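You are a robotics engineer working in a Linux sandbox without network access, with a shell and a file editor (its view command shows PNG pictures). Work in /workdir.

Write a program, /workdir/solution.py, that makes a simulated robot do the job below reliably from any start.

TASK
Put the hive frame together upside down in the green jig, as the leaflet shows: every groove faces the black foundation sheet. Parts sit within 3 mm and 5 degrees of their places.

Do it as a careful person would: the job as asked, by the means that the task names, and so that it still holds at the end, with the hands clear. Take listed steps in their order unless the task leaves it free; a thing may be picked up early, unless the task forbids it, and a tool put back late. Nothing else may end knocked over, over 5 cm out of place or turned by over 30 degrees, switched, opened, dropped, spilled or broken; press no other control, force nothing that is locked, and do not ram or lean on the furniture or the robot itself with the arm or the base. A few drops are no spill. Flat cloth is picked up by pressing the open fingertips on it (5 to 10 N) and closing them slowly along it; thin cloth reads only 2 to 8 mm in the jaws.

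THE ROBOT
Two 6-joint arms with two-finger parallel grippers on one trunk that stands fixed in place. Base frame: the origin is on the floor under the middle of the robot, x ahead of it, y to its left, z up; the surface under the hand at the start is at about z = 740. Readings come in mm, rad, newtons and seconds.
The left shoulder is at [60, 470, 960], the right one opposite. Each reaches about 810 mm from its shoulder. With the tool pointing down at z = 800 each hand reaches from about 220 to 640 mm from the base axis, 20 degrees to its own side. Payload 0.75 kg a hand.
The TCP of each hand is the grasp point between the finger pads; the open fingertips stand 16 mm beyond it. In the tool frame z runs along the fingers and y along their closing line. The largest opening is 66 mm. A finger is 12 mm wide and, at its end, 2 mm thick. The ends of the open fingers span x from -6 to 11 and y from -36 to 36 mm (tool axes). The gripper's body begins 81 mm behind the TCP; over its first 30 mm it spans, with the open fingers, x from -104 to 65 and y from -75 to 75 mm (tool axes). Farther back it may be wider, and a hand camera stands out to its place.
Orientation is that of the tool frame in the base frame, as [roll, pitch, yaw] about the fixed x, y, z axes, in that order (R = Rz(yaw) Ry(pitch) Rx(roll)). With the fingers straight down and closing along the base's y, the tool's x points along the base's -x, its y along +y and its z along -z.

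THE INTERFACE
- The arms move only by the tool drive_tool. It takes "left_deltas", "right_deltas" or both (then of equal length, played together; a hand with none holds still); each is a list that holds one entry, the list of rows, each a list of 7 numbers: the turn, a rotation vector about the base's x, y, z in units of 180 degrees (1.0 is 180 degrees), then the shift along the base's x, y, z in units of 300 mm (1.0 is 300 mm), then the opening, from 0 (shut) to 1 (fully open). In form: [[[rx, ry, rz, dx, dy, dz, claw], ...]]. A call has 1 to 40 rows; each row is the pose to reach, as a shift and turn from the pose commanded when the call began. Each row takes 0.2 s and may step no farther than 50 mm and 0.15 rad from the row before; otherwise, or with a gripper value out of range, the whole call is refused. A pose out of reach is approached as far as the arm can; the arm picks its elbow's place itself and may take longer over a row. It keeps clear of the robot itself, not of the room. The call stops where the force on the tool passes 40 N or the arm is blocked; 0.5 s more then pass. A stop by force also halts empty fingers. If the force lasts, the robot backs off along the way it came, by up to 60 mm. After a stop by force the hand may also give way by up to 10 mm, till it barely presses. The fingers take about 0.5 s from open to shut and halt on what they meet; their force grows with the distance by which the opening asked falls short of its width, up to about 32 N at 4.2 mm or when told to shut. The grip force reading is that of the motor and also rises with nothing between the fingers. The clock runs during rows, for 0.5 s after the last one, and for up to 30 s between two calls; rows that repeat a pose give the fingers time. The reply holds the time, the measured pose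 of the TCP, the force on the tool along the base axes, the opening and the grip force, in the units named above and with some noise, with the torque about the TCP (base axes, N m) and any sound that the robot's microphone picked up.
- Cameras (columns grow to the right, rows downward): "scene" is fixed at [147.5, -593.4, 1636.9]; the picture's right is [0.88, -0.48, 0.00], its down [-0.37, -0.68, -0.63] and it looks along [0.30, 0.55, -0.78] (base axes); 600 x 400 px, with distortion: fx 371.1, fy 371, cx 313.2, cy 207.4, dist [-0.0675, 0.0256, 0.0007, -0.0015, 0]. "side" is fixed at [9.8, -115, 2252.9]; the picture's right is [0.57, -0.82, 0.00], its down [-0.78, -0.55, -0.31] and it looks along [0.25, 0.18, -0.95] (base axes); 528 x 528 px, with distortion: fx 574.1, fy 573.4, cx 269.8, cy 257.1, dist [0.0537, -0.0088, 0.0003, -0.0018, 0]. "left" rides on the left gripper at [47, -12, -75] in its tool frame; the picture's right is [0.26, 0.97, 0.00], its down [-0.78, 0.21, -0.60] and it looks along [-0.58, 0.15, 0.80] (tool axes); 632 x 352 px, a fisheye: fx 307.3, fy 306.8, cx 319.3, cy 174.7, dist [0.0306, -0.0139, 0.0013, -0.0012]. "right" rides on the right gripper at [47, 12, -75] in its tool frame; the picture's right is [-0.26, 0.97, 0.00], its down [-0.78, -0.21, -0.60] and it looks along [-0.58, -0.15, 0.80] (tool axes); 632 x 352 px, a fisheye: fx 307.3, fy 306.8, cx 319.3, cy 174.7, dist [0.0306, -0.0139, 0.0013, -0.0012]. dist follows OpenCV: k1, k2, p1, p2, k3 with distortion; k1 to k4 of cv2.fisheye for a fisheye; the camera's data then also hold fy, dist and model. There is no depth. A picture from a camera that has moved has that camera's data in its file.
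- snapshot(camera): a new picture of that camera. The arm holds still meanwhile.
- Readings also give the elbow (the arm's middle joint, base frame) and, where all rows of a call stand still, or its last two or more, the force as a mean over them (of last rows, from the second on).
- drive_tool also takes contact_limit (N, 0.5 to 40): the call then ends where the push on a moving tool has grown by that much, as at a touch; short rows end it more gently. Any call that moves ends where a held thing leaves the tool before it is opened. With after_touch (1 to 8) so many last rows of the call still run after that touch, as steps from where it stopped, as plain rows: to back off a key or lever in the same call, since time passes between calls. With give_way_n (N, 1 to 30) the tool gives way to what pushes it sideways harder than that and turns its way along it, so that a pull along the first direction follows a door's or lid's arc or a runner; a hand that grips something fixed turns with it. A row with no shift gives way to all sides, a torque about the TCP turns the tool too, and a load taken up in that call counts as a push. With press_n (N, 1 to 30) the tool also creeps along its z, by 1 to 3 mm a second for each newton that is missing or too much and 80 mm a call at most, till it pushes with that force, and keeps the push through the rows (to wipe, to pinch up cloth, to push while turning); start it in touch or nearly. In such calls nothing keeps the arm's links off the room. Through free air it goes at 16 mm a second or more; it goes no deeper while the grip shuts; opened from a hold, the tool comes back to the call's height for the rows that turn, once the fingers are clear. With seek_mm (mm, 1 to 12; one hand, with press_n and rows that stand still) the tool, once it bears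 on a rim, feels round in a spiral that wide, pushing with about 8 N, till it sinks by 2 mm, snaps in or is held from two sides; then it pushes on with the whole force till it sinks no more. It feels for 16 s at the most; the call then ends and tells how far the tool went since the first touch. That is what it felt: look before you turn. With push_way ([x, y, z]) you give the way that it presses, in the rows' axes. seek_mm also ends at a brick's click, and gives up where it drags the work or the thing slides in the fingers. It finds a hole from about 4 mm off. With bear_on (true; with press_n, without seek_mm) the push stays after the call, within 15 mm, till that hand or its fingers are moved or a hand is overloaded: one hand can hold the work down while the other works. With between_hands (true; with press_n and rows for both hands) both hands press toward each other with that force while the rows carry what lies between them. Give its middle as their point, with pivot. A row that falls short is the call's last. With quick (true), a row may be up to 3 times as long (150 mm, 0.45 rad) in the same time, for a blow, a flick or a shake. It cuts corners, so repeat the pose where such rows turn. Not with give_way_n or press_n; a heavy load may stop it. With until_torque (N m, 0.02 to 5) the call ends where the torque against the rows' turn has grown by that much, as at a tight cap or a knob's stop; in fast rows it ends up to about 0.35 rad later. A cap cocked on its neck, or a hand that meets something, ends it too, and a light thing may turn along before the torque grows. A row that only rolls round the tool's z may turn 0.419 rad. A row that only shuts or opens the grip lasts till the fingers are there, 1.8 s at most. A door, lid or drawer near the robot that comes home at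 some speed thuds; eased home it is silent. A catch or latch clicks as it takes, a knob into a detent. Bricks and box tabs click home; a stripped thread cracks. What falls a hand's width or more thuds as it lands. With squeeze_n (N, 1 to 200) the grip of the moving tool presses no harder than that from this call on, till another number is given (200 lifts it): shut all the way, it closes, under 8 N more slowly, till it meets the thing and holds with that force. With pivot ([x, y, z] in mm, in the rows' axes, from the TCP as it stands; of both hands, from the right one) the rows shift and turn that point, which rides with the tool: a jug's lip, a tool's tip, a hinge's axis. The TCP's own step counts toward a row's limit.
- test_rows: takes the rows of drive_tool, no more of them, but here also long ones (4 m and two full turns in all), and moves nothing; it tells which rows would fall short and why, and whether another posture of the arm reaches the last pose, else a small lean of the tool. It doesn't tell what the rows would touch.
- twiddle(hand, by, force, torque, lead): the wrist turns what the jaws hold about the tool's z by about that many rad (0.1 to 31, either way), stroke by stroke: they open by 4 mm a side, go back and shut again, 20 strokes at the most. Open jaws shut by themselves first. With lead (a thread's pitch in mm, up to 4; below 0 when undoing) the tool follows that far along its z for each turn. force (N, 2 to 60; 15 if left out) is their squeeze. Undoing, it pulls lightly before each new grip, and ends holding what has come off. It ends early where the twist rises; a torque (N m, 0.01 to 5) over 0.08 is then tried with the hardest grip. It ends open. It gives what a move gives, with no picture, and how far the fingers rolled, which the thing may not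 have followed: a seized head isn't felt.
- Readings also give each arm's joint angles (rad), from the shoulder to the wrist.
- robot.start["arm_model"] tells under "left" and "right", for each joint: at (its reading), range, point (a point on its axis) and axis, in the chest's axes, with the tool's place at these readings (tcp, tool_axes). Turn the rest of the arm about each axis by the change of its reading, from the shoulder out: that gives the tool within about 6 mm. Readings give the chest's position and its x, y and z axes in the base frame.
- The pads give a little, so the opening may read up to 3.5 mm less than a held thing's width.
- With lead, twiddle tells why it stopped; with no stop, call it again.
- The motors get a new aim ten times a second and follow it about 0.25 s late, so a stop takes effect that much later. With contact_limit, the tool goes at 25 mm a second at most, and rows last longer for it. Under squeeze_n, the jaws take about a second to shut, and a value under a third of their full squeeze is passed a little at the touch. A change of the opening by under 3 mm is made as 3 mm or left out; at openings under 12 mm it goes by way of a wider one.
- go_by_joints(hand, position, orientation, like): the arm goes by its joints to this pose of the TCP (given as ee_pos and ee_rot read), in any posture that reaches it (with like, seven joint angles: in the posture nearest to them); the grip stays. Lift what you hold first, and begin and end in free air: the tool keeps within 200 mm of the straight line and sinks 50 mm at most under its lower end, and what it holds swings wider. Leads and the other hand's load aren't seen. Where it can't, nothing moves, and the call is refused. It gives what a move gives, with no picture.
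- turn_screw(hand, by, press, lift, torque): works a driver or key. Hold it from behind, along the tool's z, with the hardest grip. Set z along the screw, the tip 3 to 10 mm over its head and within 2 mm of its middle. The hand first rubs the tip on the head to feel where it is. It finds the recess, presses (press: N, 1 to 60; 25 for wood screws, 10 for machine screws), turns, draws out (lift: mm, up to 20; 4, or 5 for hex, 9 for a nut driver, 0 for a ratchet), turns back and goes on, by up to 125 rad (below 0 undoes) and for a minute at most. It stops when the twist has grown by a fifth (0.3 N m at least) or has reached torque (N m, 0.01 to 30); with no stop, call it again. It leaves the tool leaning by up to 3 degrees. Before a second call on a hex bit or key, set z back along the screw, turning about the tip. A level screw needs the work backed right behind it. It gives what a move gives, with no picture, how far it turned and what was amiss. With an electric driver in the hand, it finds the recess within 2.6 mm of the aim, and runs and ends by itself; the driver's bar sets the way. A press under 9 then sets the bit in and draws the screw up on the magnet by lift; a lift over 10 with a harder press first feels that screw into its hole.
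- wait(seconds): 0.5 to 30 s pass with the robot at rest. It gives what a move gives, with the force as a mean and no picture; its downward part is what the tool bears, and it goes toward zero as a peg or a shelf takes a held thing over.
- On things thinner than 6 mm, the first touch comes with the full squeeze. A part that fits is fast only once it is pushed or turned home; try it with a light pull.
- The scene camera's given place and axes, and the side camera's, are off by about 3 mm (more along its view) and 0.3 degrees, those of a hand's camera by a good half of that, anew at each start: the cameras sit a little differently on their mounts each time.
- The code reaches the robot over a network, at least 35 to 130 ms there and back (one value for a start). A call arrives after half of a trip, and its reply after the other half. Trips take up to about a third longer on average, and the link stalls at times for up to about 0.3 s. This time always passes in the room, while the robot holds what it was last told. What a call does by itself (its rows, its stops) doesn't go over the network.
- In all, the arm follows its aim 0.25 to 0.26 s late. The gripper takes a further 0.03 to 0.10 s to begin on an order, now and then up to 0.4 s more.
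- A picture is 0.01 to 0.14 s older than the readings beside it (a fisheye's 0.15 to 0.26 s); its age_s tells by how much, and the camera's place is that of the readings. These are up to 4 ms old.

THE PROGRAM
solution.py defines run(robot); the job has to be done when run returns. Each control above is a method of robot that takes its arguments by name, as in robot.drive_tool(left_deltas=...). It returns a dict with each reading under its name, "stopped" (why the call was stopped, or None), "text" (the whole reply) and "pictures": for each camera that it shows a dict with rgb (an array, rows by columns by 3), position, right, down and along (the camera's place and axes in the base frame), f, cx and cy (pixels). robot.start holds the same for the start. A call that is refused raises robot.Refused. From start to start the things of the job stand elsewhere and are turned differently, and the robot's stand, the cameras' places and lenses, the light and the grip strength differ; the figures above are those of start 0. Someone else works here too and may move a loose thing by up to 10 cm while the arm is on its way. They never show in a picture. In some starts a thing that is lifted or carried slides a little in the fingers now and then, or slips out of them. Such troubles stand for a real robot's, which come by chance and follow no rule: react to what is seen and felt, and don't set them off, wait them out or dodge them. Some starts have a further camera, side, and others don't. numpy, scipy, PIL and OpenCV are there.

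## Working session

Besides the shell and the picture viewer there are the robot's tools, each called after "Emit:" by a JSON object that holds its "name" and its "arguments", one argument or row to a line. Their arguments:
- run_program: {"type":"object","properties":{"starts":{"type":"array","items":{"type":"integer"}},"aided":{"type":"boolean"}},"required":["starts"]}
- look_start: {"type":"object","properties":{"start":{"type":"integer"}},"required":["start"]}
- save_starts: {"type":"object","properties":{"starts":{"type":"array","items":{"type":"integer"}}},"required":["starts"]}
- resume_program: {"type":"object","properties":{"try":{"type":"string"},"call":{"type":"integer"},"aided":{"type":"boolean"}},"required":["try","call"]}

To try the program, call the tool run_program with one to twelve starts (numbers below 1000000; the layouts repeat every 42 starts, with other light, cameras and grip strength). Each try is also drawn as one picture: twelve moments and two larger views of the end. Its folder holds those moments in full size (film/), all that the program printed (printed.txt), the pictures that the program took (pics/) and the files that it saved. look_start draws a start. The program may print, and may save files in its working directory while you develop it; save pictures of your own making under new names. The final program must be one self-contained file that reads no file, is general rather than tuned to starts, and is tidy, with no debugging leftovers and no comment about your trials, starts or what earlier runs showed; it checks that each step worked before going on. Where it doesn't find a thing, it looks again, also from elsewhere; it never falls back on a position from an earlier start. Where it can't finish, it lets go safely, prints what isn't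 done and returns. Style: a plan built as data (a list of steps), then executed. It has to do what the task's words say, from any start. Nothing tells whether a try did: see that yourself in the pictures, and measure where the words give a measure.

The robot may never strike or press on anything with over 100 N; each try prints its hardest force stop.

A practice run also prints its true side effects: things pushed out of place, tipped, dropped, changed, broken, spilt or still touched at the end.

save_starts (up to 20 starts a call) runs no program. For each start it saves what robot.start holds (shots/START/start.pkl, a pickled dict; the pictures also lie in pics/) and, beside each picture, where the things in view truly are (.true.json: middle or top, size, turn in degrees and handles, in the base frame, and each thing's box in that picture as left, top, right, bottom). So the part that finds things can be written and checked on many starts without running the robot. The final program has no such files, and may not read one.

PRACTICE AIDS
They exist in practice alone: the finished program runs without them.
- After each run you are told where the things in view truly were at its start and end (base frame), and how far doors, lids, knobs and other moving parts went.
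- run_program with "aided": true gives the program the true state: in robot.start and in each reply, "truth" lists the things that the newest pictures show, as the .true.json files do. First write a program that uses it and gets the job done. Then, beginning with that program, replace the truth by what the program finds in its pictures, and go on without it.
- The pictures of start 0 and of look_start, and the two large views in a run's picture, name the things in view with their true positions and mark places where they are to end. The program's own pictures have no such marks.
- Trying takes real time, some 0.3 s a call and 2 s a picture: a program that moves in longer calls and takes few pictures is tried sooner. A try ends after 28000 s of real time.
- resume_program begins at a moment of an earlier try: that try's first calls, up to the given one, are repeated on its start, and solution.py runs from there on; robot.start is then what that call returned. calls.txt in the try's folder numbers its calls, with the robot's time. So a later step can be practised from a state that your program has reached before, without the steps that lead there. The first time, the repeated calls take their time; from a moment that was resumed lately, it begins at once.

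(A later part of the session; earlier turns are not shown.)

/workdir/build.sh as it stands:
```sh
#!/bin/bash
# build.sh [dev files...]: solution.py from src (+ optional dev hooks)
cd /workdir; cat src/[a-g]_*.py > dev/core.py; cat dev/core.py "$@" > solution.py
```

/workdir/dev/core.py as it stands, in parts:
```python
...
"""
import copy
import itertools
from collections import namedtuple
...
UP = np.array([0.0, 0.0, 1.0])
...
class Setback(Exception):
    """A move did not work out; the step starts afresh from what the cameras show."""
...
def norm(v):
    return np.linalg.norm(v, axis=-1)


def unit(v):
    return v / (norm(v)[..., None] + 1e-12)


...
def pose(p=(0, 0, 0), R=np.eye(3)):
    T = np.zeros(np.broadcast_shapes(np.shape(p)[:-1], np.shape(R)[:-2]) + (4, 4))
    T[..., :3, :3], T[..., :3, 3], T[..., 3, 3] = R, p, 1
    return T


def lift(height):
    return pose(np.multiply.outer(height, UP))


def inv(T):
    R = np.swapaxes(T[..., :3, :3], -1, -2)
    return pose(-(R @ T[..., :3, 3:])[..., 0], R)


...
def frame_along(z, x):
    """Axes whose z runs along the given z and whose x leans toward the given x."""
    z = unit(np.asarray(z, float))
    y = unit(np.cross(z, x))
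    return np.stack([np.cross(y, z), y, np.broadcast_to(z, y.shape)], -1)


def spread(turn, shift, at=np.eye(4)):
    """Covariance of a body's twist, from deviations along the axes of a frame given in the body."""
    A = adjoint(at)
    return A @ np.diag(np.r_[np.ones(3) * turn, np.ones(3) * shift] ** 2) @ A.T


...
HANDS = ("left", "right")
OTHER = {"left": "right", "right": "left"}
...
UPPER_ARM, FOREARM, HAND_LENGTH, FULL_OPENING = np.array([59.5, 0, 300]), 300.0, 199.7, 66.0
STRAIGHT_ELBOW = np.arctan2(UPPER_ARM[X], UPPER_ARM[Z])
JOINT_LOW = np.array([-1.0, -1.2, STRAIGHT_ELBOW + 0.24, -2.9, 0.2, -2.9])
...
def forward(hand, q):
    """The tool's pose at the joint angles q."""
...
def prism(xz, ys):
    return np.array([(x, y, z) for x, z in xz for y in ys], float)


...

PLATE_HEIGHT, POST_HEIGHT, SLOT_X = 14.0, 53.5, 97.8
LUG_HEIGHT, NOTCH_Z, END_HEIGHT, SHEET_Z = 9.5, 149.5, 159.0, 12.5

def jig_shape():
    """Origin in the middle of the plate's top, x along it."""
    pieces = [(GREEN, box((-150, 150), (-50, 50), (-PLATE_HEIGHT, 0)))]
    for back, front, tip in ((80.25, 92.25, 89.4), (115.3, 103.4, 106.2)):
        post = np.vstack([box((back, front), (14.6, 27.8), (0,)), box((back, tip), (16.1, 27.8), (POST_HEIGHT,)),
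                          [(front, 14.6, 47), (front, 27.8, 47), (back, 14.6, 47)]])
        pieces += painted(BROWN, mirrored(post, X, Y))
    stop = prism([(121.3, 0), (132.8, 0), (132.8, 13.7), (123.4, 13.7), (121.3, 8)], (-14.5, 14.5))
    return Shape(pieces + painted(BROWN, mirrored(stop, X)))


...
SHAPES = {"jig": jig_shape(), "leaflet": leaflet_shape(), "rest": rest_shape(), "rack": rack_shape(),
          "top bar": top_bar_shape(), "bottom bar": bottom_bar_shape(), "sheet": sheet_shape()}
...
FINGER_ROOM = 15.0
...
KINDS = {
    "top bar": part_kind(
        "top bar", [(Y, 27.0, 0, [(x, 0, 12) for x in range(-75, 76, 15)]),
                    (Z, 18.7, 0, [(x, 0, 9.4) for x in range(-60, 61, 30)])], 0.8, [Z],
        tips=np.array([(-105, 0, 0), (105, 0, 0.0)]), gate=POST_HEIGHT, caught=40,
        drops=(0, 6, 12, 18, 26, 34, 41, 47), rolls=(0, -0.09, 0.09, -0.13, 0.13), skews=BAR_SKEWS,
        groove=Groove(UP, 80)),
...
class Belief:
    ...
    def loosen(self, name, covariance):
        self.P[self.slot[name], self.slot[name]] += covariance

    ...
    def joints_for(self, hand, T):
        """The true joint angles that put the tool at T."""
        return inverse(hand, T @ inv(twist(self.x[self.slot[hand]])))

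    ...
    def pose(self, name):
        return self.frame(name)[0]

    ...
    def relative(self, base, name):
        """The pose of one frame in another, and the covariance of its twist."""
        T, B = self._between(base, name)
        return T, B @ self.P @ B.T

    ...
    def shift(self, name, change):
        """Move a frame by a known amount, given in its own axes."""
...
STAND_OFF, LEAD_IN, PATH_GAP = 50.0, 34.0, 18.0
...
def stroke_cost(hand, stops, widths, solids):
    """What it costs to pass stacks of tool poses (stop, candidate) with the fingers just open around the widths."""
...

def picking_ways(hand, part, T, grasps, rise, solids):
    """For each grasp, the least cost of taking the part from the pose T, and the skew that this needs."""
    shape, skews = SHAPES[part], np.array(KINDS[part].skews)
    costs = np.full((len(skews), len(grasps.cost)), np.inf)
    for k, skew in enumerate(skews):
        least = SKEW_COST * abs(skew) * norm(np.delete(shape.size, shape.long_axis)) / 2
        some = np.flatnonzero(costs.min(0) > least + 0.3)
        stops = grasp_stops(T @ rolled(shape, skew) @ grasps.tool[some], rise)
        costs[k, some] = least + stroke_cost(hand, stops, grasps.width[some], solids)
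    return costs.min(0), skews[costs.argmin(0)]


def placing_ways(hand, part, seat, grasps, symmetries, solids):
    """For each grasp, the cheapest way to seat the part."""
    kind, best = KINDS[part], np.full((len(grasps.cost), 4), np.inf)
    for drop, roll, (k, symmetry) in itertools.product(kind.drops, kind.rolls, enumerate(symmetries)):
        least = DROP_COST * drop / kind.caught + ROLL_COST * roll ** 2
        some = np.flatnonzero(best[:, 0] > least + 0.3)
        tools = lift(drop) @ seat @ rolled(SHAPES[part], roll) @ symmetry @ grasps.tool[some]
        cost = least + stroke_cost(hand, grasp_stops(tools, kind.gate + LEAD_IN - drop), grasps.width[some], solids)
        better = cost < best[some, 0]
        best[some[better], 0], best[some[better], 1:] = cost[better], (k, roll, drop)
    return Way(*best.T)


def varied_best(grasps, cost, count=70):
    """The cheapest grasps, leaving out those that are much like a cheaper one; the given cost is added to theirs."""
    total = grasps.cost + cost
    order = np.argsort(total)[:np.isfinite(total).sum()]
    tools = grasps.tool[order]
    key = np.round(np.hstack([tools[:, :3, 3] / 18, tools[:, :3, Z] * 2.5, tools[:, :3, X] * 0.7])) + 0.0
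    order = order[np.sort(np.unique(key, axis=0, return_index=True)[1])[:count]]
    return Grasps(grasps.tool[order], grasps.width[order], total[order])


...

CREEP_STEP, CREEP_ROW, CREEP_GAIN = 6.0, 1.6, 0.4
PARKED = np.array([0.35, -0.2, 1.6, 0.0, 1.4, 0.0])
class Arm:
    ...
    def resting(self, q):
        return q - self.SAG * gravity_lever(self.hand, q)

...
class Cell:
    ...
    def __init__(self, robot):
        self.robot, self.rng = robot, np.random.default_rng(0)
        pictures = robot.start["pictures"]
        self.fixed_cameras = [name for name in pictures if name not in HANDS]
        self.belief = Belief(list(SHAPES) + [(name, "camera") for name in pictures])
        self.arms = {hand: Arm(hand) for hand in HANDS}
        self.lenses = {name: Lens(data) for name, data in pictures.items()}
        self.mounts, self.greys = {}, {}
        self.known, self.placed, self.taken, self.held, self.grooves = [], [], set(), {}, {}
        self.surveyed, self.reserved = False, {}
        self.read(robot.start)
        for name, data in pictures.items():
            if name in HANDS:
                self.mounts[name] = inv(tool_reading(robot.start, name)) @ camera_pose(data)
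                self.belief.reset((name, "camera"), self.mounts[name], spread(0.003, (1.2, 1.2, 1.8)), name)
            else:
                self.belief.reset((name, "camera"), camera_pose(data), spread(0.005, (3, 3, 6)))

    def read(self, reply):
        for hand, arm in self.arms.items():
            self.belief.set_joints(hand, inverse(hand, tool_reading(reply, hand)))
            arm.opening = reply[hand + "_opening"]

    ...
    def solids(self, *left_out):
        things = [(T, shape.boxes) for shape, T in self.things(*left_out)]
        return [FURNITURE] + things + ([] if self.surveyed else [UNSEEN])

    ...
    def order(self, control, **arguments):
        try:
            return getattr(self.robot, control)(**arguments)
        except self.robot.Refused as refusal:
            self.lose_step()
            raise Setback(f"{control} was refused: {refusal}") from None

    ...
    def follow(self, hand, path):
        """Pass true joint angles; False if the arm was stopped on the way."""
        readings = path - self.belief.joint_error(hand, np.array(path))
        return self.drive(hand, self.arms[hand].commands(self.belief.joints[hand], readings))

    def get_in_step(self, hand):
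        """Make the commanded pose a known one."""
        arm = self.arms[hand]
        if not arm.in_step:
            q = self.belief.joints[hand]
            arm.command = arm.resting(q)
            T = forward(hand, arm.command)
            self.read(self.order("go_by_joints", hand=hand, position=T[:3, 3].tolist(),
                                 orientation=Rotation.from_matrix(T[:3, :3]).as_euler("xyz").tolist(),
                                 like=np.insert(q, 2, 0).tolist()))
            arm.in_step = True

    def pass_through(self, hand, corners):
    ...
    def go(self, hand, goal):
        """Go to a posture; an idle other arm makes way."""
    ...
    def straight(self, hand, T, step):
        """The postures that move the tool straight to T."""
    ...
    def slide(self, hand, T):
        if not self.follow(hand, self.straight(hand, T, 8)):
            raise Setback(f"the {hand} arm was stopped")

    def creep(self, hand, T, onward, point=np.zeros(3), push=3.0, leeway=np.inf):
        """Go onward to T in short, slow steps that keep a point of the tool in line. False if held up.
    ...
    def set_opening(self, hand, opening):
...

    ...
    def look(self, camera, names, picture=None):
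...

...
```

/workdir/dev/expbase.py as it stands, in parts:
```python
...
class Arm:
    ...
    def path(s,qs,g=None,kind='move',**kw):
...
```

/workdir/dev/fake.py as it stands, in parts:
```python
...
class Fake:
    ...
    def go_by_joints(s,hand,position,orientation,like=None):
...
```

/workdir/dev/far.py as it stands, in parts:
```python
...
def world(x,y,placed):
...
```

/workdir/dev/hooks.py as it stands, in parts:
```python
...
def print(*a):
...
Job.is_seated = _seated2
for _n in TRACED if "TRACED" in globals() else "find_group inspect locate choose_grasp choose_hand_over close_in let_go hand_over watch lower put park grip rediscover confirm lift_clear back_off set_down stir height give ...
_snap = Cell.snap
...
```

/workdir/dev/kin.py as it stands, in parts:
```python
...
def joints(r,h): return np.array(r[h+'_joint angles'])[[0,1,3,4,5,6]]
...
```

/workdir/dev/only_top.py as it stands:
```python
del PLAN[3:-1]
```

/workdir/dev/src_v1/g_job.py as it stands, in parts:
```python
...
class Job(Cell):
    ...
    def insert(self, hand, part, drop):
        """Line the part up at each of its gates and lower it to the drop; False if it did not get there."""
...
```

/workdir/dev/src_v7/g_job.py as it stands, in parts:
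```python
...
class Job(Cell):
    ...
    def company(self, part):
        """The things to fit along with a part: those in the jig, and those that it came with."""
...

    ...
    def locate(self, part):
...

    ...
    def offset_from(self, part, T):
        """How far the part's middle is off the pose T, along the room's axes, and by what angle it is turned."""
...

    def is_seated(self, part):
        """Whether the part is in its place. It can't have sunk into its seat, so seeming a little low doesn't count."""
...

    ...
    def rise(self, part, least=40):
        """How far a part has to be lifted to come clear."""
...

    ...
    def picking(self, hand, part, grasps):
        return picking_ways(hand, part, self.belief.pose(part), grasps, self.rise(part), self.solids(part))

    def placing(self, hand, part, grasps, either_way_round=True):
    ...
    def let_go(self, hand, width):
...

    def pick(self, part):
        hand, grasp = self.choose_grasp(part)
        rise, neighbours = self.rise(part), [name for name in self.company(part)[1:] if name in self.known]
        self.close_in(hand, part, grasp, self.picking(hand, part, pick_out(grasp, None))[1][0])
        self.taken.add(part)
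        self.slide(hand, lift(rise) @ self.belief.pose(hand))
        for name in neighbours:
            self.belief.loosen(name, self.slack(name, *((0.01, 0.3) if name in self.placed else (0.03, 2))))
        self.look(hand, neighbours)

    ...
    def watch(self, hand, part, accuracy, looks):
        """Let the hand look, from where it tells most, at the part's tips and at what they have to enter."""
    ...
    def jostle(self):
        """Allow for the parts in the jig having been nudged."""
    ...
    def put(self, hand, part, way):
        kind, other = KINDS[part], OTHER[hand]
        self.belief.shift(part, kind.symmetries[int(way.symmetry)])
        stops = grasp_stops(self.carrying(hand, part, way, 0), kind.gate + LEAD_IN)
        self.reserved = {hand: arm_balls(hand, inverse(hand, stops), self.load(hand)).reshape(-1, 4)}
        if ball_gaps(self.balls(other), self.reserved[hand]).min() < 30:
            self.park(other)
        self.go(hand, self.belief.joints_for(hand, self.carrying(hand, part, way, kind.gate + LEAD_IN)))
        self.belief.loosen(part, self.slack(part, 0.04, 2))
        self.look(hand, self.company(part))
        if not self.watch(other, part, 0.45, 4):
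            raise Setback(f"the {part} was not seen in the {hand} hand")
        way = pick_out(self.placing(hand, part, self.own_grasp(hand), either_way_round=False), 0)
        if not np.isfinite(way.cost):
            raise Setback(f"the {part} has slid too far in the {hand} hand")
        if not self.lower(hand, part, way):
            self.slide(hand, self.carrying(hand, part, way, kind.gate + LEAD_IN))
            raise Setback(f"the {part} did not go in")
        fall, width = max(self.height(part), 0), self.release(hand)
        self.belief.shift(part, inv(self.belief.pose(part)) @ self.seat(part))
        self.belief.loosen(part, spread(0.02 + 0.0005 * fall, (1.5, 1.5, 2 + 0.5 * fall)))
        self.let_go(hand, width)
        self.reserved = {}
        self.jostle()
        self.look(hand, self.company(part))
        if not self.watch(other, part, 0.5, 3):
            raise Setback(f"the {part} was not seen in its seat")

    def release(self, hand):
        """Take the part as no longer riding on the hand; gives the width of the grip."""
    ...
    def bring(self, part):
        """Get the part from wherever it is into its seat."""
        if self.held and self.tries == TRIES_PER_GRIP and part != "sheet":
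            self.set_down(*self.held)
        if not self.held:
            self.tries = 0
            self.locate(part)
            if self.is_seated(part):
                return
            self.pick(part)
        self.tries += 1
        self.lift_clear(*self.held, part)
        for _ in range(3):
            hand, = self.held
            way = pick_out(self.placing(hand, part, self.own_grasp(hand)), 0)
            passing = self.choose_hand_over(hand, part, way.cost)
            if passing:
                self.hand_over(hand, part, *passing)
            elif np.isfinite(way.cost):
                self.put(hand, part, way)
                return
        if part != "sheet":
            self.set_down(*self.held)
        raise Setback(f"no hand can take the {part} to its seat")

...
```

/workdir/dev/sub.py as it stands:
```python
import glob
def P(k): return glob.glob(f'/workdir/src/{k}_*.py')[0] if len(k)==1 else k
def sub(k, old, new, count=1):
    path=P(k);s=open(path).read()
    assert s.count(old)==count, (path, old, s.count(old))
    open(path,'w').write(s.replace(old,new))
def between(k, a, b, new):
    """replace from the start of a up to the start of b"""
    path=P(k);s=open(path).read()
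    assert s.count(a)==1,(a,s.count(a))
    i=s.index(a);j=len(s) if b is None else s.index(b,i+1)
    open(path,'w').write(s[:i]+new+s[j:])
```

View /workdir/view/a.png

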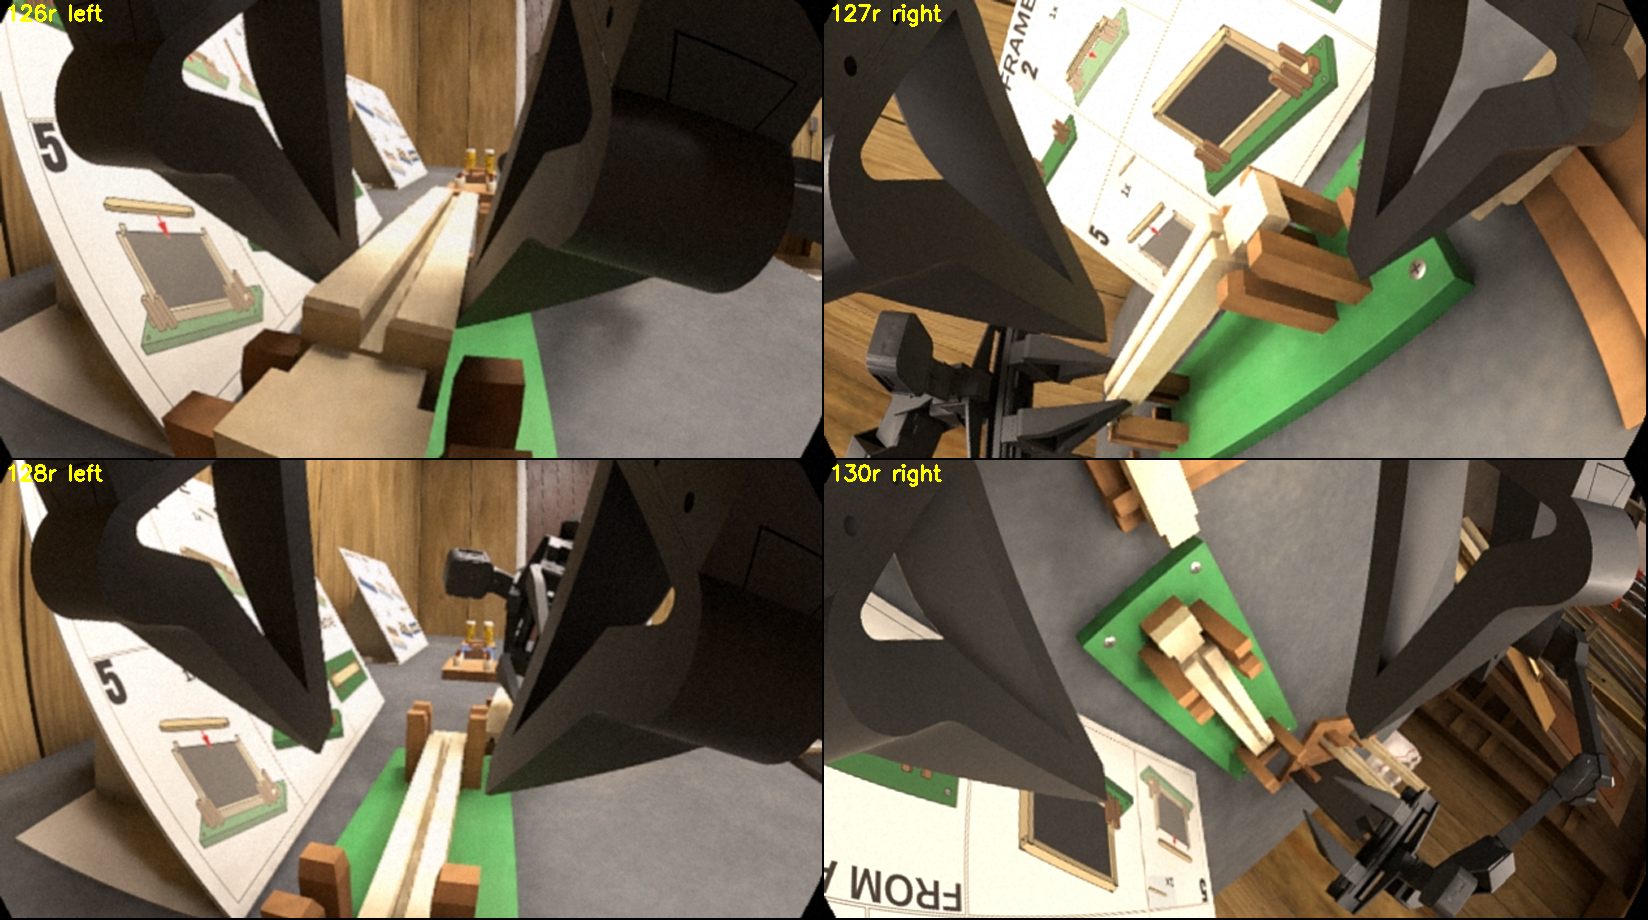

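```bash
cd /workdir; python3 - <<'E'
import sys; sys.path.insert(0,'dev')
from sub import sub
sub('b','drops=(0, 6, 12, 18, 26, 34, 41, 47)','drops=(0, 6, 12, 18, 26, 34, 41, 47, 53)')
sub('b','''PLATE_HEIGHT, POST_HEIGHT, SLOT_X = 14.0, 53.5, 97.8
''','''PLATE_HEIGHT, POST_HEIGHT, SLOT_X, STOP_HEIGHT, STOP_X = 14.0, 53.5, 97.8, 13.7, 121.3
''')
sub('b','''    stop = prism([(121.3, 0), (132.8, 0), (132.8, 13.7), (123.4, 13.7), (121.3, 8)], (-14.5, 14.5))''',
'''    stop = prism([(STOP_X, 0), (132.8, 0), (132.8, STOP_HEIGHT), (123.4, STOP_HEIGHT), (STOP_X, 8)], (-14.5, 14.5))''')
sub('e','''def picking_ways(hand, part, T, grasps, rise, solids):
    """For each grasp, the least cost of taking the part from the pose T, and the skew that this needs."""
    shape, skews = SHAPES[part], np.array(KINDS[part].skews)
    costs''','''def picking_ways(hand, shape, T, grasps, skews, rise, solids):
    """For each grasp, the least cost of taking a part from the pose T, and which of the skews this needs."""
    costs''')
sub('e','''    return costs.min(0), skews[costs.argmin(0)]''','''    return costs.min(0), np.take(skews, costs.argmin(0))''')
sub('e','''    """For each grasp, the cheapest way to seat the part."""
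    kind, best = KINDS[part], np.full((len(grasps.cost), 4), np.inf)
''','''    """For each grasp, the cheapest way to seat the part. There is none with a finger under it."""
    kind, best = KINDS[part], np.full((len(grasps.cost), 4), np.inf)
    from_the_sides = np.abs(grasps.tool[:, Z, Y]) < 0.5
''')
sub('e','''some = np.flatnonzero(best[:, 0] > least + 0.3)''','''some = np.flatnonzero(from_the_sides & (best[:, 0] > least + 0.3))''')
sub('e','''def varied_best(''','''def pushing_way(hand, base, start, end, solids, rng):
    """The cost and the turn of the tool with which its shut fingers best push from one point of a frame to another."""
    count, onward = 2000, unit(np.subtract(end, start))
    leans = rng.uniform((0.4, -1.5, 0.5), (1, 1.5, 1.5), (count, 3))
    turns = frame_along(leans @ [onward, np.cross(onward, UP), -UP], rng.normal(size=(count, 3)))
    stops = base @ pose(np.array([start + STAND_OFF * UP, start, end])[:, None], turns) @ pose(-FINGERTIP)
    cost = stroke_cost(hand, stops, np.full(count, -FINGER_ROOM), solids)
    return cost.min(), turns[cost.argmin()]


def varied_best(''')
sub('a','''STRAIGHT_ELBOW = np.arctan2''','''FINGERTIP = np.array([3.0, 0, 16])
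STRAIGHT_ELBOW = np.arctan2''')
sub('g','''        return picking_ways(hand, part, self.belief.pose(part), grasps, self.rise(part), self.solids(part))
''','''        """A part that is already near its seat has only as much room to be taken aslant as it has going in."""
        kind, hemmed_in = KINDS[part], norm(self.offset_from(part, self.seat(part))[0]) < 60
        return picking_ways(hand, SHAPES[part], self.belief.pose(part), grasps, kind.rolls if hemmed_in else kind.skews,
                            self.rise(part), self.solids(part))
''')
sub('g','''        self.slide(hand, lift(rise) @ self.belief.pose(hand))
        for name in neighbours:''','''        if not self.follow(hand, self.straight(hand, lift(rise) @ self.belief.pose(hand), SLIDE_ROW)):
            self.let_go(hand, self.release(hand))
            raise Setback(f"the {part} is stuck")
        for name in neighbours:''')
sub('f','CREEP_STEP, CREEP_ROW, CREEP_GAIN = 6.0, 1.6, 0.4','SLIDE_ROW, CREEP_STEP, CREEP_ROW, CREEP_GAIN = 8.0, 6.0, 1.6, 0.4')
sub('f','self.straight(hand, T, 8)','self.straight(hand, T, SLIDE_ROW)')
sub('g','''        fall, width = max(self.height(part), 0), self.release(hand)
        self.belief.shift(part, inv(self.belief.pose(part)) @ self.seat(part))
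        self.belief.loosen(part, spread(0.02 + 0.0005 * fall, (1.5, 1.5, 2 + 0.5 * fall)))
        self.let_go(hand, width)
        self.reserved = {}
        self.jostle()
        self.look(hand, self.company(part))
        if not self.watch(other, part, 0.5, 3):
            raise Setback(f"the {part} was not seen in its seat")
''','''        width = self.release(hand)
        self.expect_in_seat(part)
        self.let_go(hand, width)
        self.reserved = {}
        self.see_in_seat(hand, part)

    def expect_in_seat(self, part):
        fall, seat, T = max(self.height(part), 0), self.seat(part), self.belief.pose(part)
        changes = [inv(T) @ seat @ symmetry for symmetry in KINDS[part].symmetries]
        self.belief.shift(part, max(changes, key=np.trace))
        self.belief.loosen(part, spread(0.02 + 0.0005 * fall, (1.5 + 0.1 * fall * (part == "top bar"), 1.5, 2 + 0.5 * fall)))

    def see_in_seat(self, hand, part):
        self.jostle()
        self.look(hand, self.company(part))
        if not self.watch(OTHER[hand], part, 0.5, 3):
            raise Setback(f"the {part} was not seen in its seat")

    def lies_on_a_stop(self, part):
        T = self.belief.relative("jig", part)[0]
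        return part == "top bar" and T[Z, Z] > 0.98 and abs(T[Z, X]) > 0.025 and (np.abs(T[:3, 3]) < (40, 4, 12)).all()

    def nudge(self, part):
        """Push the top bar lengthwise off the end stop that it has come to lie on."""
        T = self.belief.relative("jig", part)[0]
        outward, height = np.sign(T[Z, X] * T[X, X]), STOP_HEIGHT + 0.6 * LUG_HEIGHT
        start, end = (np.array([outward * x, 0, height]) for x in (STOP_X + abs(T[X, 3]) + 15, STOP_X))
        cost, turn, hand = min(((*pushing_way(hand, self.belief.pose("jig"), start, end, self.solids(part), self.rng), hand)
                                for hand in HANDS), key=first)
        if not np.isfinite(cost):
            return

        def tool(tip):
            return self.belief.pose("jig") @ pose(tip, turn) @ pose(-FINGERTIP)

        self.set_opening(hand, 0)
        self.go(hand, self.belief.joints_for(hand, tool(start + STAND_OFF * UP)))
        self.look(hand, [part])
        if self.creep(hand, tool(start), -UP, FINGERTIP):
            self.creep(hand, tool(end), unit(tool(end) - tool(start))[:3, 3], FINGERTIP)
        self.slide(hand, tool(start + STAND_OFF * UP))
        self.set_opening(hand, FULL_OPENING)
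        self.expect_in_seat(part)
        self.see_in_seat(hand, part)
''')
sub('g','''            self.locate(part)
            if self.is_seated(part):
                return
''','''            self.locate(part)
            if self.lies_on_a_stop(part):
                self.nudge(part)
            if self.is_seated(part):
                return
''')
sub('f','''        """Make the commanded pose a known one."""
        arm = self.arms[hand]
        if not arm.in_step:
            q = self.belief.joints[hand]
            arm.command = arm.resting(q)
            T = forward(hand, arm.command)
            self.read(self.order("go_by_joints", hand=hand, position=T[:3, 3].tolist(),
                                 orientation=Rotation.from_matrix(T[:3, :3]).as_euler("xyz").tolist(),
                                 like=np.insert(q, 2, 0).tolist()))
            arm.in_step = True
''','''        """Make the commanded pose a known one. Where that is refused, the last known one has to do for now."""
        arm, q = self.arms[hand], self.belief.joints[hand]
        if not arm.in_step:
            T = forward(hand, arm.resting(q))
            with contextlib.suppress(self.robot.Refused):
                self.read(self.robot.go_by_joints(hand=hand, position=T[:3, 3].tolist(),
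                                                  orientation=Rotation.from_matrix(T[:3, :3]).as_euler("xyz").tolist(),
                                                  like=np.insert(q, 2, 0).tolist()))
                arm.command, arm.in_step = arm.resting(q), True
''')
sub('f','''        self.read(robot.start)
        for name, data in pictures.items():
            if name in HANDS:
''','''        self.read(robot.start)
        for name, data in pictures.items():
            if name in HANDS:
                self.arms[name].command = self.belief.joints[name]
''')
sub('a','import copy\n','import contextlib\nimport copy\n')
E
grep -n "unit(tool" src/g_job.py
```

```text
419:            self.creep(hand, tool(end), unit(tool(end) - tool(start))[:3, 3], FINGERTIP)
```

```bash
cd /workdir; python3 - <<'E'
import sys; sys.path.insert(0,'dev')
from sub import sub
sub('g','unit(tool(end) - tool(start))[:3, 3]','unit((tool(end) - tool(start))[:3, 3])')
sub('g','(1.5 + 0.1 * fall * (part == "top bar"), 1.5, 2 + 0.5 * fall)','(1.5, 1.5, 2 + 0.5 * fall)')
sub('g','''        cost, turn, hand = min(((*pushing_way(hand, self.belief.pose("jig"), start, end, self.solids(part), self.rng), hand)
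                                for hand in HANDS), key=first)
''','''        stroke = (self.belief.pose("jig"), start, end, self.solids(part), self.rng)
        cost, turn, hand = min(((*pushing_way(hand, *stroke), hand) for hand in HANDS), key=first)
''')
E
sed -i 's/height give_up check"/height give_up check nudge"/' dev/hooks.py
./build.sh dev/hooks.py dev/only_top.py; awk 'length>120' dev/core.py; cd dev; cat > t.py <<'E'
from far import *
rng=np.random.default_rng(0)
for x,y in [(540,-70),(540,130),(590,30),(590,-20),(640,80),(650,80)]:
    J,sol=world(x,y,[])
    for o in (1,-1):
        start,end=(np.array([o*v,0,19.4]) for v in (121.3+27,121.3))
        for hand in HANDS:
            c,R=pushing_way(hand,J,start,end,sol,rng)
            if np.isfinite(c): print(x,y,o,hand,"%.2f"%c,(J[:3,:3]@R)[:,2],(J[:3,:3]@R)[:,0])
for x in (635,640,645,650,655):
    J,sol=world(x,80,[]); kind=KINDS["top bar"]
    w=placing_ways("left","top bar",J,kind.grasps,kind.symmetries,sol); tot=w.cost+kind.grasps.cost; i=tot.argmin()
    print(x,np.isfinite(tot).sum(),tot[i],w.roll[i],w.drop[i],kind.grasps.tool[i][:3,3],kind.grasps.tool[i][:3,2])
E
OMP_NUM_THREADS=1 python3 t.py
```

```text
540 -70 1 left 0.37 [ 0.16 -0.44 -0.88] [-0.96 -0.28 -0.03]
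540 -70 -1 right 0.33 [-0.    0.35 -0.94] [-1.    0.08  0.03]
540 130 1 left 0.35 [-0.04 -0.39 -0.92] [-1.    0.01  0.04]
540 130 -1 right 0.41 [ 0.24  0.54 -0.81] [-0.92  0.39 -0.01]
590 30 1 left 0.37 [ 0.09 -0.4  -0.91] [-0.94 -0.33  0.05]
590 30 -1 right 0.41 [ 0.17  0.46 -0.87] [-0.92  0.39  0.03]
590 -20 1 left 0.40 [ 0.27 -0.53 -0.81] [-0.89 -0.47  0.01]
590 -20 -1 right 0.37 [ 0.14  0.43 -0.89] [-0.97  0.23 -0.04]
640 80 1 left 0.40 [ 0.3  -0.48 -0.82] [-0.84 -0.54  0.01]
640 80 -1 right 0.85 [ 0.48  0.53 -0.7 ] [ 0.78 -0.63  0.06]
650 80 1 left 0.44 [ 0.32 -0.56 -0.77] [-0.88 -0.47 -0.03]
650 80 -1 right 1.15 [ 0.5   0.53 -0.69] [ 0.69 -0.72 -0.06]
635 146 5.184489014728165 -0.09 53.0 [66.13 -0.   17.14] [-0.77  0.   -0.64]
640 88 5.810250442870008 -0.13 53.0 [66.13 -0.   17.14] [-0.77  0.   -0.64]
645 34 6.620744890790153 -0.13 53.0 [-81.13  -0.    17.14] [ 0.77  0.   -0.64]
650 8 7.653121855284761 -0.13 53.0 [83.36 -0.   21.96] [-0.64  0.   -0.77]
655 0 inf inf inf [-74.    -0.    10.27] [-0.5   0.    0.87]
```

```bash
cd /workdir; ./build.sh dev/hooks.py
```

```text
(no output)
```

Emit:
{"name": "run_program", "arguments": {
  "starts": [35,77,119,161,203,245,287,329],
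  "aided": true
}}

```text
start 35: the program ran to its end; ended at 1182 s after 503 calls; force stops 0; side effects: none; picture: runs/034_start35/film.png
truly, at the start (base frame, mm): frame top bar middle [534.0, -187.0, 769.0], turned -96.0 degrees; frame end bar middle [497.0, 424.0, 829.0], turned -55.0 degrees; frame end bar middle [555.0, 342.0, 829.0], turned -55.0 degrees; foundation sheet middle [579.0, 421.0, 820.0], turned -55.0 degrees; frame bottom bar middle [593.0, -193.0, 765.0], turned -96.0 degrees; bar rest middle [563.0, -190.0, 750.0], turned -96.0 degrees
truly, at the end (base frame, mm): frame top bar middle [641.0, 80.0, 764.0], turned -90.0 degrees; frame end bar middle [640.0, 178.0, 835.0], turned 0.0 degrees; frame end bar middle [641.0, -18.0, 835.0], turned -179.0 degrees; foundation sheet middle [641.0, 80.0, 837.0], turned -90.0 degrees; frame bottom bar middle [641.0, 79.0, 909.0], turned -90.0 degrees; frame parts rack middle [549.0, 400.0, 761.0], turned -56.0 degrees; queen cell cup middle [610.0, -495.0, 769.0], turned -90.0 degrees; bar rest middle [563.0, -190.0, 750.0], turned -96.0 degrees
[623 c262] Trying to stand the right end bar on it: the end bar B did not go in.
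[982 c423] Trying to slide in the sheet: the sheet is not in its seat.
[1182 c503] The frame is together.

start 77: the program ran to its end; ended at 1058 s after 483 calls; force stops 0; side effects: none; picture: runs/034_start77/film.png
truly, at the start (base frame, mm): frame top bar middle [534.0, -187.0, 769.0], turned -96.0 degrees; frame end bar middle [497.0, 424.0, 829.0], turned -55.0 degrees; frame end bar middle [555.0, 342.0, 829.0], turned -55.0 degrees; foundation sheet middle [579.0, 421.0, 820.0], turned -55.0 degrees; frame bottom bar middle [593.0, -193.0, 765.0], turned -96.0 degrees; queen cell cup middle [610.0, -595.0, 769.0], turned -90.0 degrees; cell bar middle [525.0, -810.0, 751.0], turned -90.0 degrees; queen cell cup middle [610.0, -545.0, 769.0], turned -90.0 degrees; queen cell cup middle [610.0, -495.0, 769.0], turned -90.0 degrees; cup rack middle [640.0, -545.0, 750.0], turned -90.0 degrees; queen cell cup middle [670.0, -570.0, 769.0], turned -90.0 degrees; queen cell cup middle [670.0, -520.0, 769.0], turned -90.0 degrees
truly, at the end (base frame, mm): frame top bar middle [639.0, 80.0, 764.0], turned -90.0 degrees; frame end bar middle [640.0, 178.0, 834.0], turned 0.0 degrees; frame end bar middle [639.0, -18.0, 834.0], turned -180.0 degrees; foundation sheet middle [640.0, 79.0, 837.0], turned -90.0 degrees; frame bottom bar middle [640.0, 79.0, 909.0], turned -90.0 degrees; frame parts rack middle [551.0, 401.0, 761.0], turned -55.0 degrees; queen cell cup middle [610.0, -495.0, 769.0], turned -90.0 degrees
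[150 c71] Trying to lay in the top bar: the top bar has slid too far in the left hand.
[1058 c483] The frame is together.

start 119: the program ran to its end; ended at 1350 s after 573 calls; force stops 0; side effects: none; picture: runs/034_start119/film.png
truly, at the start (base frame, mm): frame top bar middle [534.0, -187.0, 769.0], turned -96.0 degrees; frame end bar middle [497.0, 424.0, 829.0], turned -55.0 degrees; frame end bar middle [555.0, 342.0, 829.0], turned -55.0 degrees; foundation sheet middle [579.0, 421.0, 820.0], turned -55.0 degrees; frame bottom bar middle [593.0, -193.0, 765.0], turned -96.0 degrees; bar rest middle [563.0, -190.0, 750.0], turned -96.0 degrees
truly, at the end (base frame, mm): frame top bar middle [640.0, 80.0, 764.0], turned -90.0 degrees; frame end bar middle [640.0, 178.0, 834.0], turned 0.0 degrees; frame end bar middle [640.0, -18.0, 834.0], turned -179.0 degrees; foundation sheet middle [640.0, 80.0, 837.0], turned -90.0 degrees; frame bottom bar middle [640.0, 80.0, 909.0], turned -90.0 degrees; frame parts rack middle [551.0, 400.0, 761.0], turned -54.0 degrees; queen cell cup middle [610.0, -495.0, 769.0], turned -90.0 degrees
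[78 c42] Trying to lay in the top bar: the top bar left the right hand.
[360 c152] Trying to lay in the top bar: no hand can take the top bar to its seat.
[464 c185] Trying to lay in the top bar: the top bar left the left hand.
[1350 c573] The frame is together.

start 161: the program ran to its end; ended at 1877 s after 812 calls; force stops 0; side effects: none; picture: runs/034_start161/film.png
truly, at the start (base frame, mm): frame top bar middle [534.0, -187.0, 769.0], turned -96.0 degrees; frame end bar middle [497.0, 424.0, 829.0], turned -55.0 degrees; frame end bar middle [555.0, 342.0, 829.0], turned -55.0 degrees; foundation sheet middle [579.0, 421.0, 820.0], turned -55.0 degrees; frame bottom bar middle [593.0, -193.0, 765.0], turned -96.0 degrees; frame parts rack middle [551.0, 400.0, 761.0], turned -55.0 degrees; bar rest middle [563.0, -190.0, 750.0], turned -96.0 degrees
truly, at the end (base frame, mm): frame top bar middle [640.0, 80.0, 764.0], turned -90.0 degrees; frame end bar middle [640.0, 178.0, 835.0], turned 0.0 degrees; frame end bar middle [640.0, -19.0, 835.0], turned -180.0 degrees; foundation sheet middle [640.0, 79.0, 837.0], turned -90.0 degrees; frame bottom bar middle [640.0, 78.0, 909.0], turned -90.0 degrees; frame parts rack middle [550.0, 401.0, 761.0], turned -55.0 degrees; queen cell cup middle [610.0, -495.0, 769.0], turned -90.0 degrees
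[533 c241] Trying to stand the right end bar on it: no hand can take the end bar B to its seat.
[820 c358] Trying to stand the right end bar on it: the end bar B did not go in.
[964 c422] Trying to stand the right end bar on it: the end bar B did not go in.
[1096 c483] Trying to stand the right end bar on it: the end bar B did not go in.
[1877 c812] The frame is together.

start 203: the program ran to its end; ended at 1532 s after 700 calls; force stops 0; side effects: none; picture: runs/034_start203/film.png
truly, at the start (base frame, mm): frame top bar middle [534.0, -187.0, 769.0], turned -96.0 degrees; frame end bar middle [497.0, 424.0, 829.0], turned -55.0 degrees; frame end bar middle [555.0, 342.0, 829.0], turned -55.0 degrees; foundation sheet middle [579.0, 421.0, 820.0], turned -55.0 degrees; frame bottom bar middle [593.0, -193.0, 765.0], turned -96.0 degrees; bar rest middle [563.0, -190.0, 750.0], turned -96.0 degrees
truly, at the end (base frame, mm): frame top bar middle [639.0, 80.0, 764.0], turned -90.0 degrees; frame end bar middle [639.0, 178.0, 835.0], turned 0.0 degrees; frame end bar middle [639.0, -18.0, 835.0], turned -179.0 degrees; foundation sheet middle [639.0, 80.0, 837.0], turned -90.0 degrees; frame bottom bar middle [639.0, 79.0, 909.0], turned -90.0 degrees; frame parts rack middle [551.0, 401.0, 761.0], turned -55.0 degrees; queen cell cup middle [610.0, -495.0, 769.0], turned -90.0 degrees
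[149 c71] Trying to lay in the top bar: the top bar has slid too far in the left hand.
[263 c122] Trying to lay in the top bar: the top bar has slid too far in the left hand.
[381 c173] Trying to lay in the top bar: the top bar has slid too far in the left hand.
[928 c412] Trying to stand the right end bar on it: the end bar B did not go in.
[1085 c483] Trying to stand the right end bar on it: the end bar B did not go in.
[1532 c700] The frame is together.

start 245: the program ran to its end; ended at 1092 s after 500 calls; force stops 0; side effects: none; picture: runs/034_start245/film.png
truly, at the start (base frame, mm): frame top bar middle [534.0, -187.0, 769.0], turned -96.0 degrees; frame end bar middle [497.0, 424.0, 829.0], turned -55.0 degrees; frame end bar middle [555.0, 342.0, 829.0], turned -55.0 degrees; foundation sheet middle [579.0, 421.0, 820.0], turned -55.0 degrees; frame bottom bar middle [593.0, -193.0, 765.0], turned -96.0 degrees; queen cell cup middle [610.0, -595.0, 769.0], turned -90.0 degrees; cell bar middle [525.0, -810.0, 751.0], turned -90.0 degrees; queen cell cup middle [610.0, -545.0, 769.0], turned -90.0 degrees; queen cell cup middle [610.0, -495.0, 769.0], turned -90.0 degrees; frame parts rack middle [551.0, 400.0, 761.0], turned -55.0 degrees; cup rack middle [640.0, -545.0, 750.0], turned -90.0 degrees; queen cell cup middle [670.0, -570.0, 769.0], turned -90.0 degrees; queen cell cup middle [670.0, -520.0, 769.0], turned -90.0 degrees
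truly, at the end (base frame, mm): frame top bar middle [639.0, 80.0, 764.0], turned -90.0 degrees; frame end bar middle [640.0, 178.0, 834.0], turned 0.0 degrees; frame end bar middle [639.0, -18.0, 835.0], turned -179.0 degrees; foundation sheet middle [639.0, 79.0, 837.0], turned -90.0 degrees; frame bottom bar middle [639.0, 80.0, 909.0], turned -90.0 degrees; frame parts rack middle [551.0, 401.0, 761.0], turned -54.0 degrees; queen cell cup middle [610.0, -495.0, 769.0], turned -90.0 degrees
[204 c98] Trying to lay in the top bar: the top bar is not in its seat.
[1092 c500] The frame is together.

start 287: the program ran to its end; ended at 996 s after 450 calls; force stops 0; side effects: none; picture: runs/034_start287/film.png
truly, at the start (base frame, mm): frame top bar middle [534.0, -187.0, 769.0], turned -96.0 degrees; frame end bar middle [497.0, 424.0, 829.0], turned -55.0 degrees; frame end bar middle [555.0, 342.0, 829.0], turned -55.0 degrees; foundation sheet middle [579.0, 421.0, 820.0], turned -55.0 degrees; frame bottom bar middle [593.0, -193.0, 765.0], turned -96.0 degrees; bar rest middle [563.0, -190.0, 750.0], turned -96.0 degrees; frame parts rack middle [551.0, 400.0, 761.0], turned -55.0 degrees
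truly, at the end (base frame, mm): frame top bar middle [640.0, 80.0, 764.0], turned -90.0 degrees; frame end bar middle [639.0, 178.0, 834.0], turned 0.0 degrees; frame end bar middle [640.0, -18.0, 835.0], turned -180.0 degrees; foundation sheet middle [640.0, 79.0, 837.0], turned -90.0 degrees; frame bottom bar middle [640.0, 79.0, 909.0], turned -90.0 degrees; frame parts rack middle [547.0, 398.0, 761.0], turned -57.0 degrees; queen cell cup middle [610.0, -495.0, 769.0], turned -90.0 degrees
[155 c70] Trying to lay in the top bar: the top bar has slid too far in the left hand.
[996 c450] The frame is together.

start 329: the program ran to its end; ended at 942 s after 438 calls; force stops 5, the hardest at 40 N; side effects: none; picture: runs/034_start329/film.png
truly, at the start (base frame, mm): frame top bar middle [534.0, -187.0, 769.0], turned -96.0 degrees; frame end bar middle [497.0, 424.0, 829.0], turned -55.0 degrees; frame end bar middle [555.0, 342.0, 829.0], turned -55.0 degrees; foundation sheet middle [579.0, 421.0, 820.0], turned -55.0 degrees; frame bottom bar middle [593.0, -193.0, 765.0], turned -96.0 degrees; queen cell cup middle [610.0, -595.0, 769.0], turned -90.0 degrees; frame parts rack middle [551.0, 400.0, 761.0], turned -55.0 degrees; cell bar middle [525.0, -810.0, 751.0], turned -90.0 degrees; queen cell cup middle [610.0, -545.0, 769.0], turned -90.0 degrees; queen cell cup middle [610.0, -495.0, 769.0], turned -90.0 degrees; cup rack middle [640.0, -545.0, 750.0], turned -90.0 degrees; queen cell cup middle [670.0, -570.0, 769.0], turned -90.0 degrees; queen cell cup middle [670.0, -520.0, 769.0], turned -90.0 degrees
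truly, at the end (base frame, mm): frame top bar middle [640.0, 80.0, 764.0], turned -90.0 degrees; frame end bar middle [641.0, 178.0, 834.0], turned 0.0 degrees; frame end bar middle [402.0, -126.0, 745.0], turned -26.0 degrees; foundation sheet middle [580.0, 421.0, 820.0], turned -55.0 degrees; frame bottom bar middle [591.0, -212.0, 765.0], turned -89.0 degrees; frame parts rack middle [551.0, 401.0, 761.0], turned -55.0 degrees; bar rest middle [562.0, -215.0, 750.0], turned -88.0 degrees; queen cell cup middle [610.0, -495.0, 769.0], turned -90.0 degrees
[586 c266] Trying to stand the right end bar on it: the end bar B did not go in.
[728 c333] Trying to stand the right end bar on it: the end bar B did not go in.
[896 c416] Trying to stand the right end bar on it: the right arm was stopped.
[908 c420] Trying to stand the right end bar on it: the right arm was stopped.
[914 c424] Trying to stand the right end bar on it: the right arm was stopped.
[921 c428] Trying to stand the right end bar on it: the right arm was stopped.
[928 c432] Trying to stand the right end bar on it: the right arm was stopped.
[934 c434] Trying to stand the right end bar on it: the end bar B left the right hand.
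[942 c438] Not done: stand the right end bar on it; slide in the sheet; set the bottom bar on top; check the frame; take the hands away.
```

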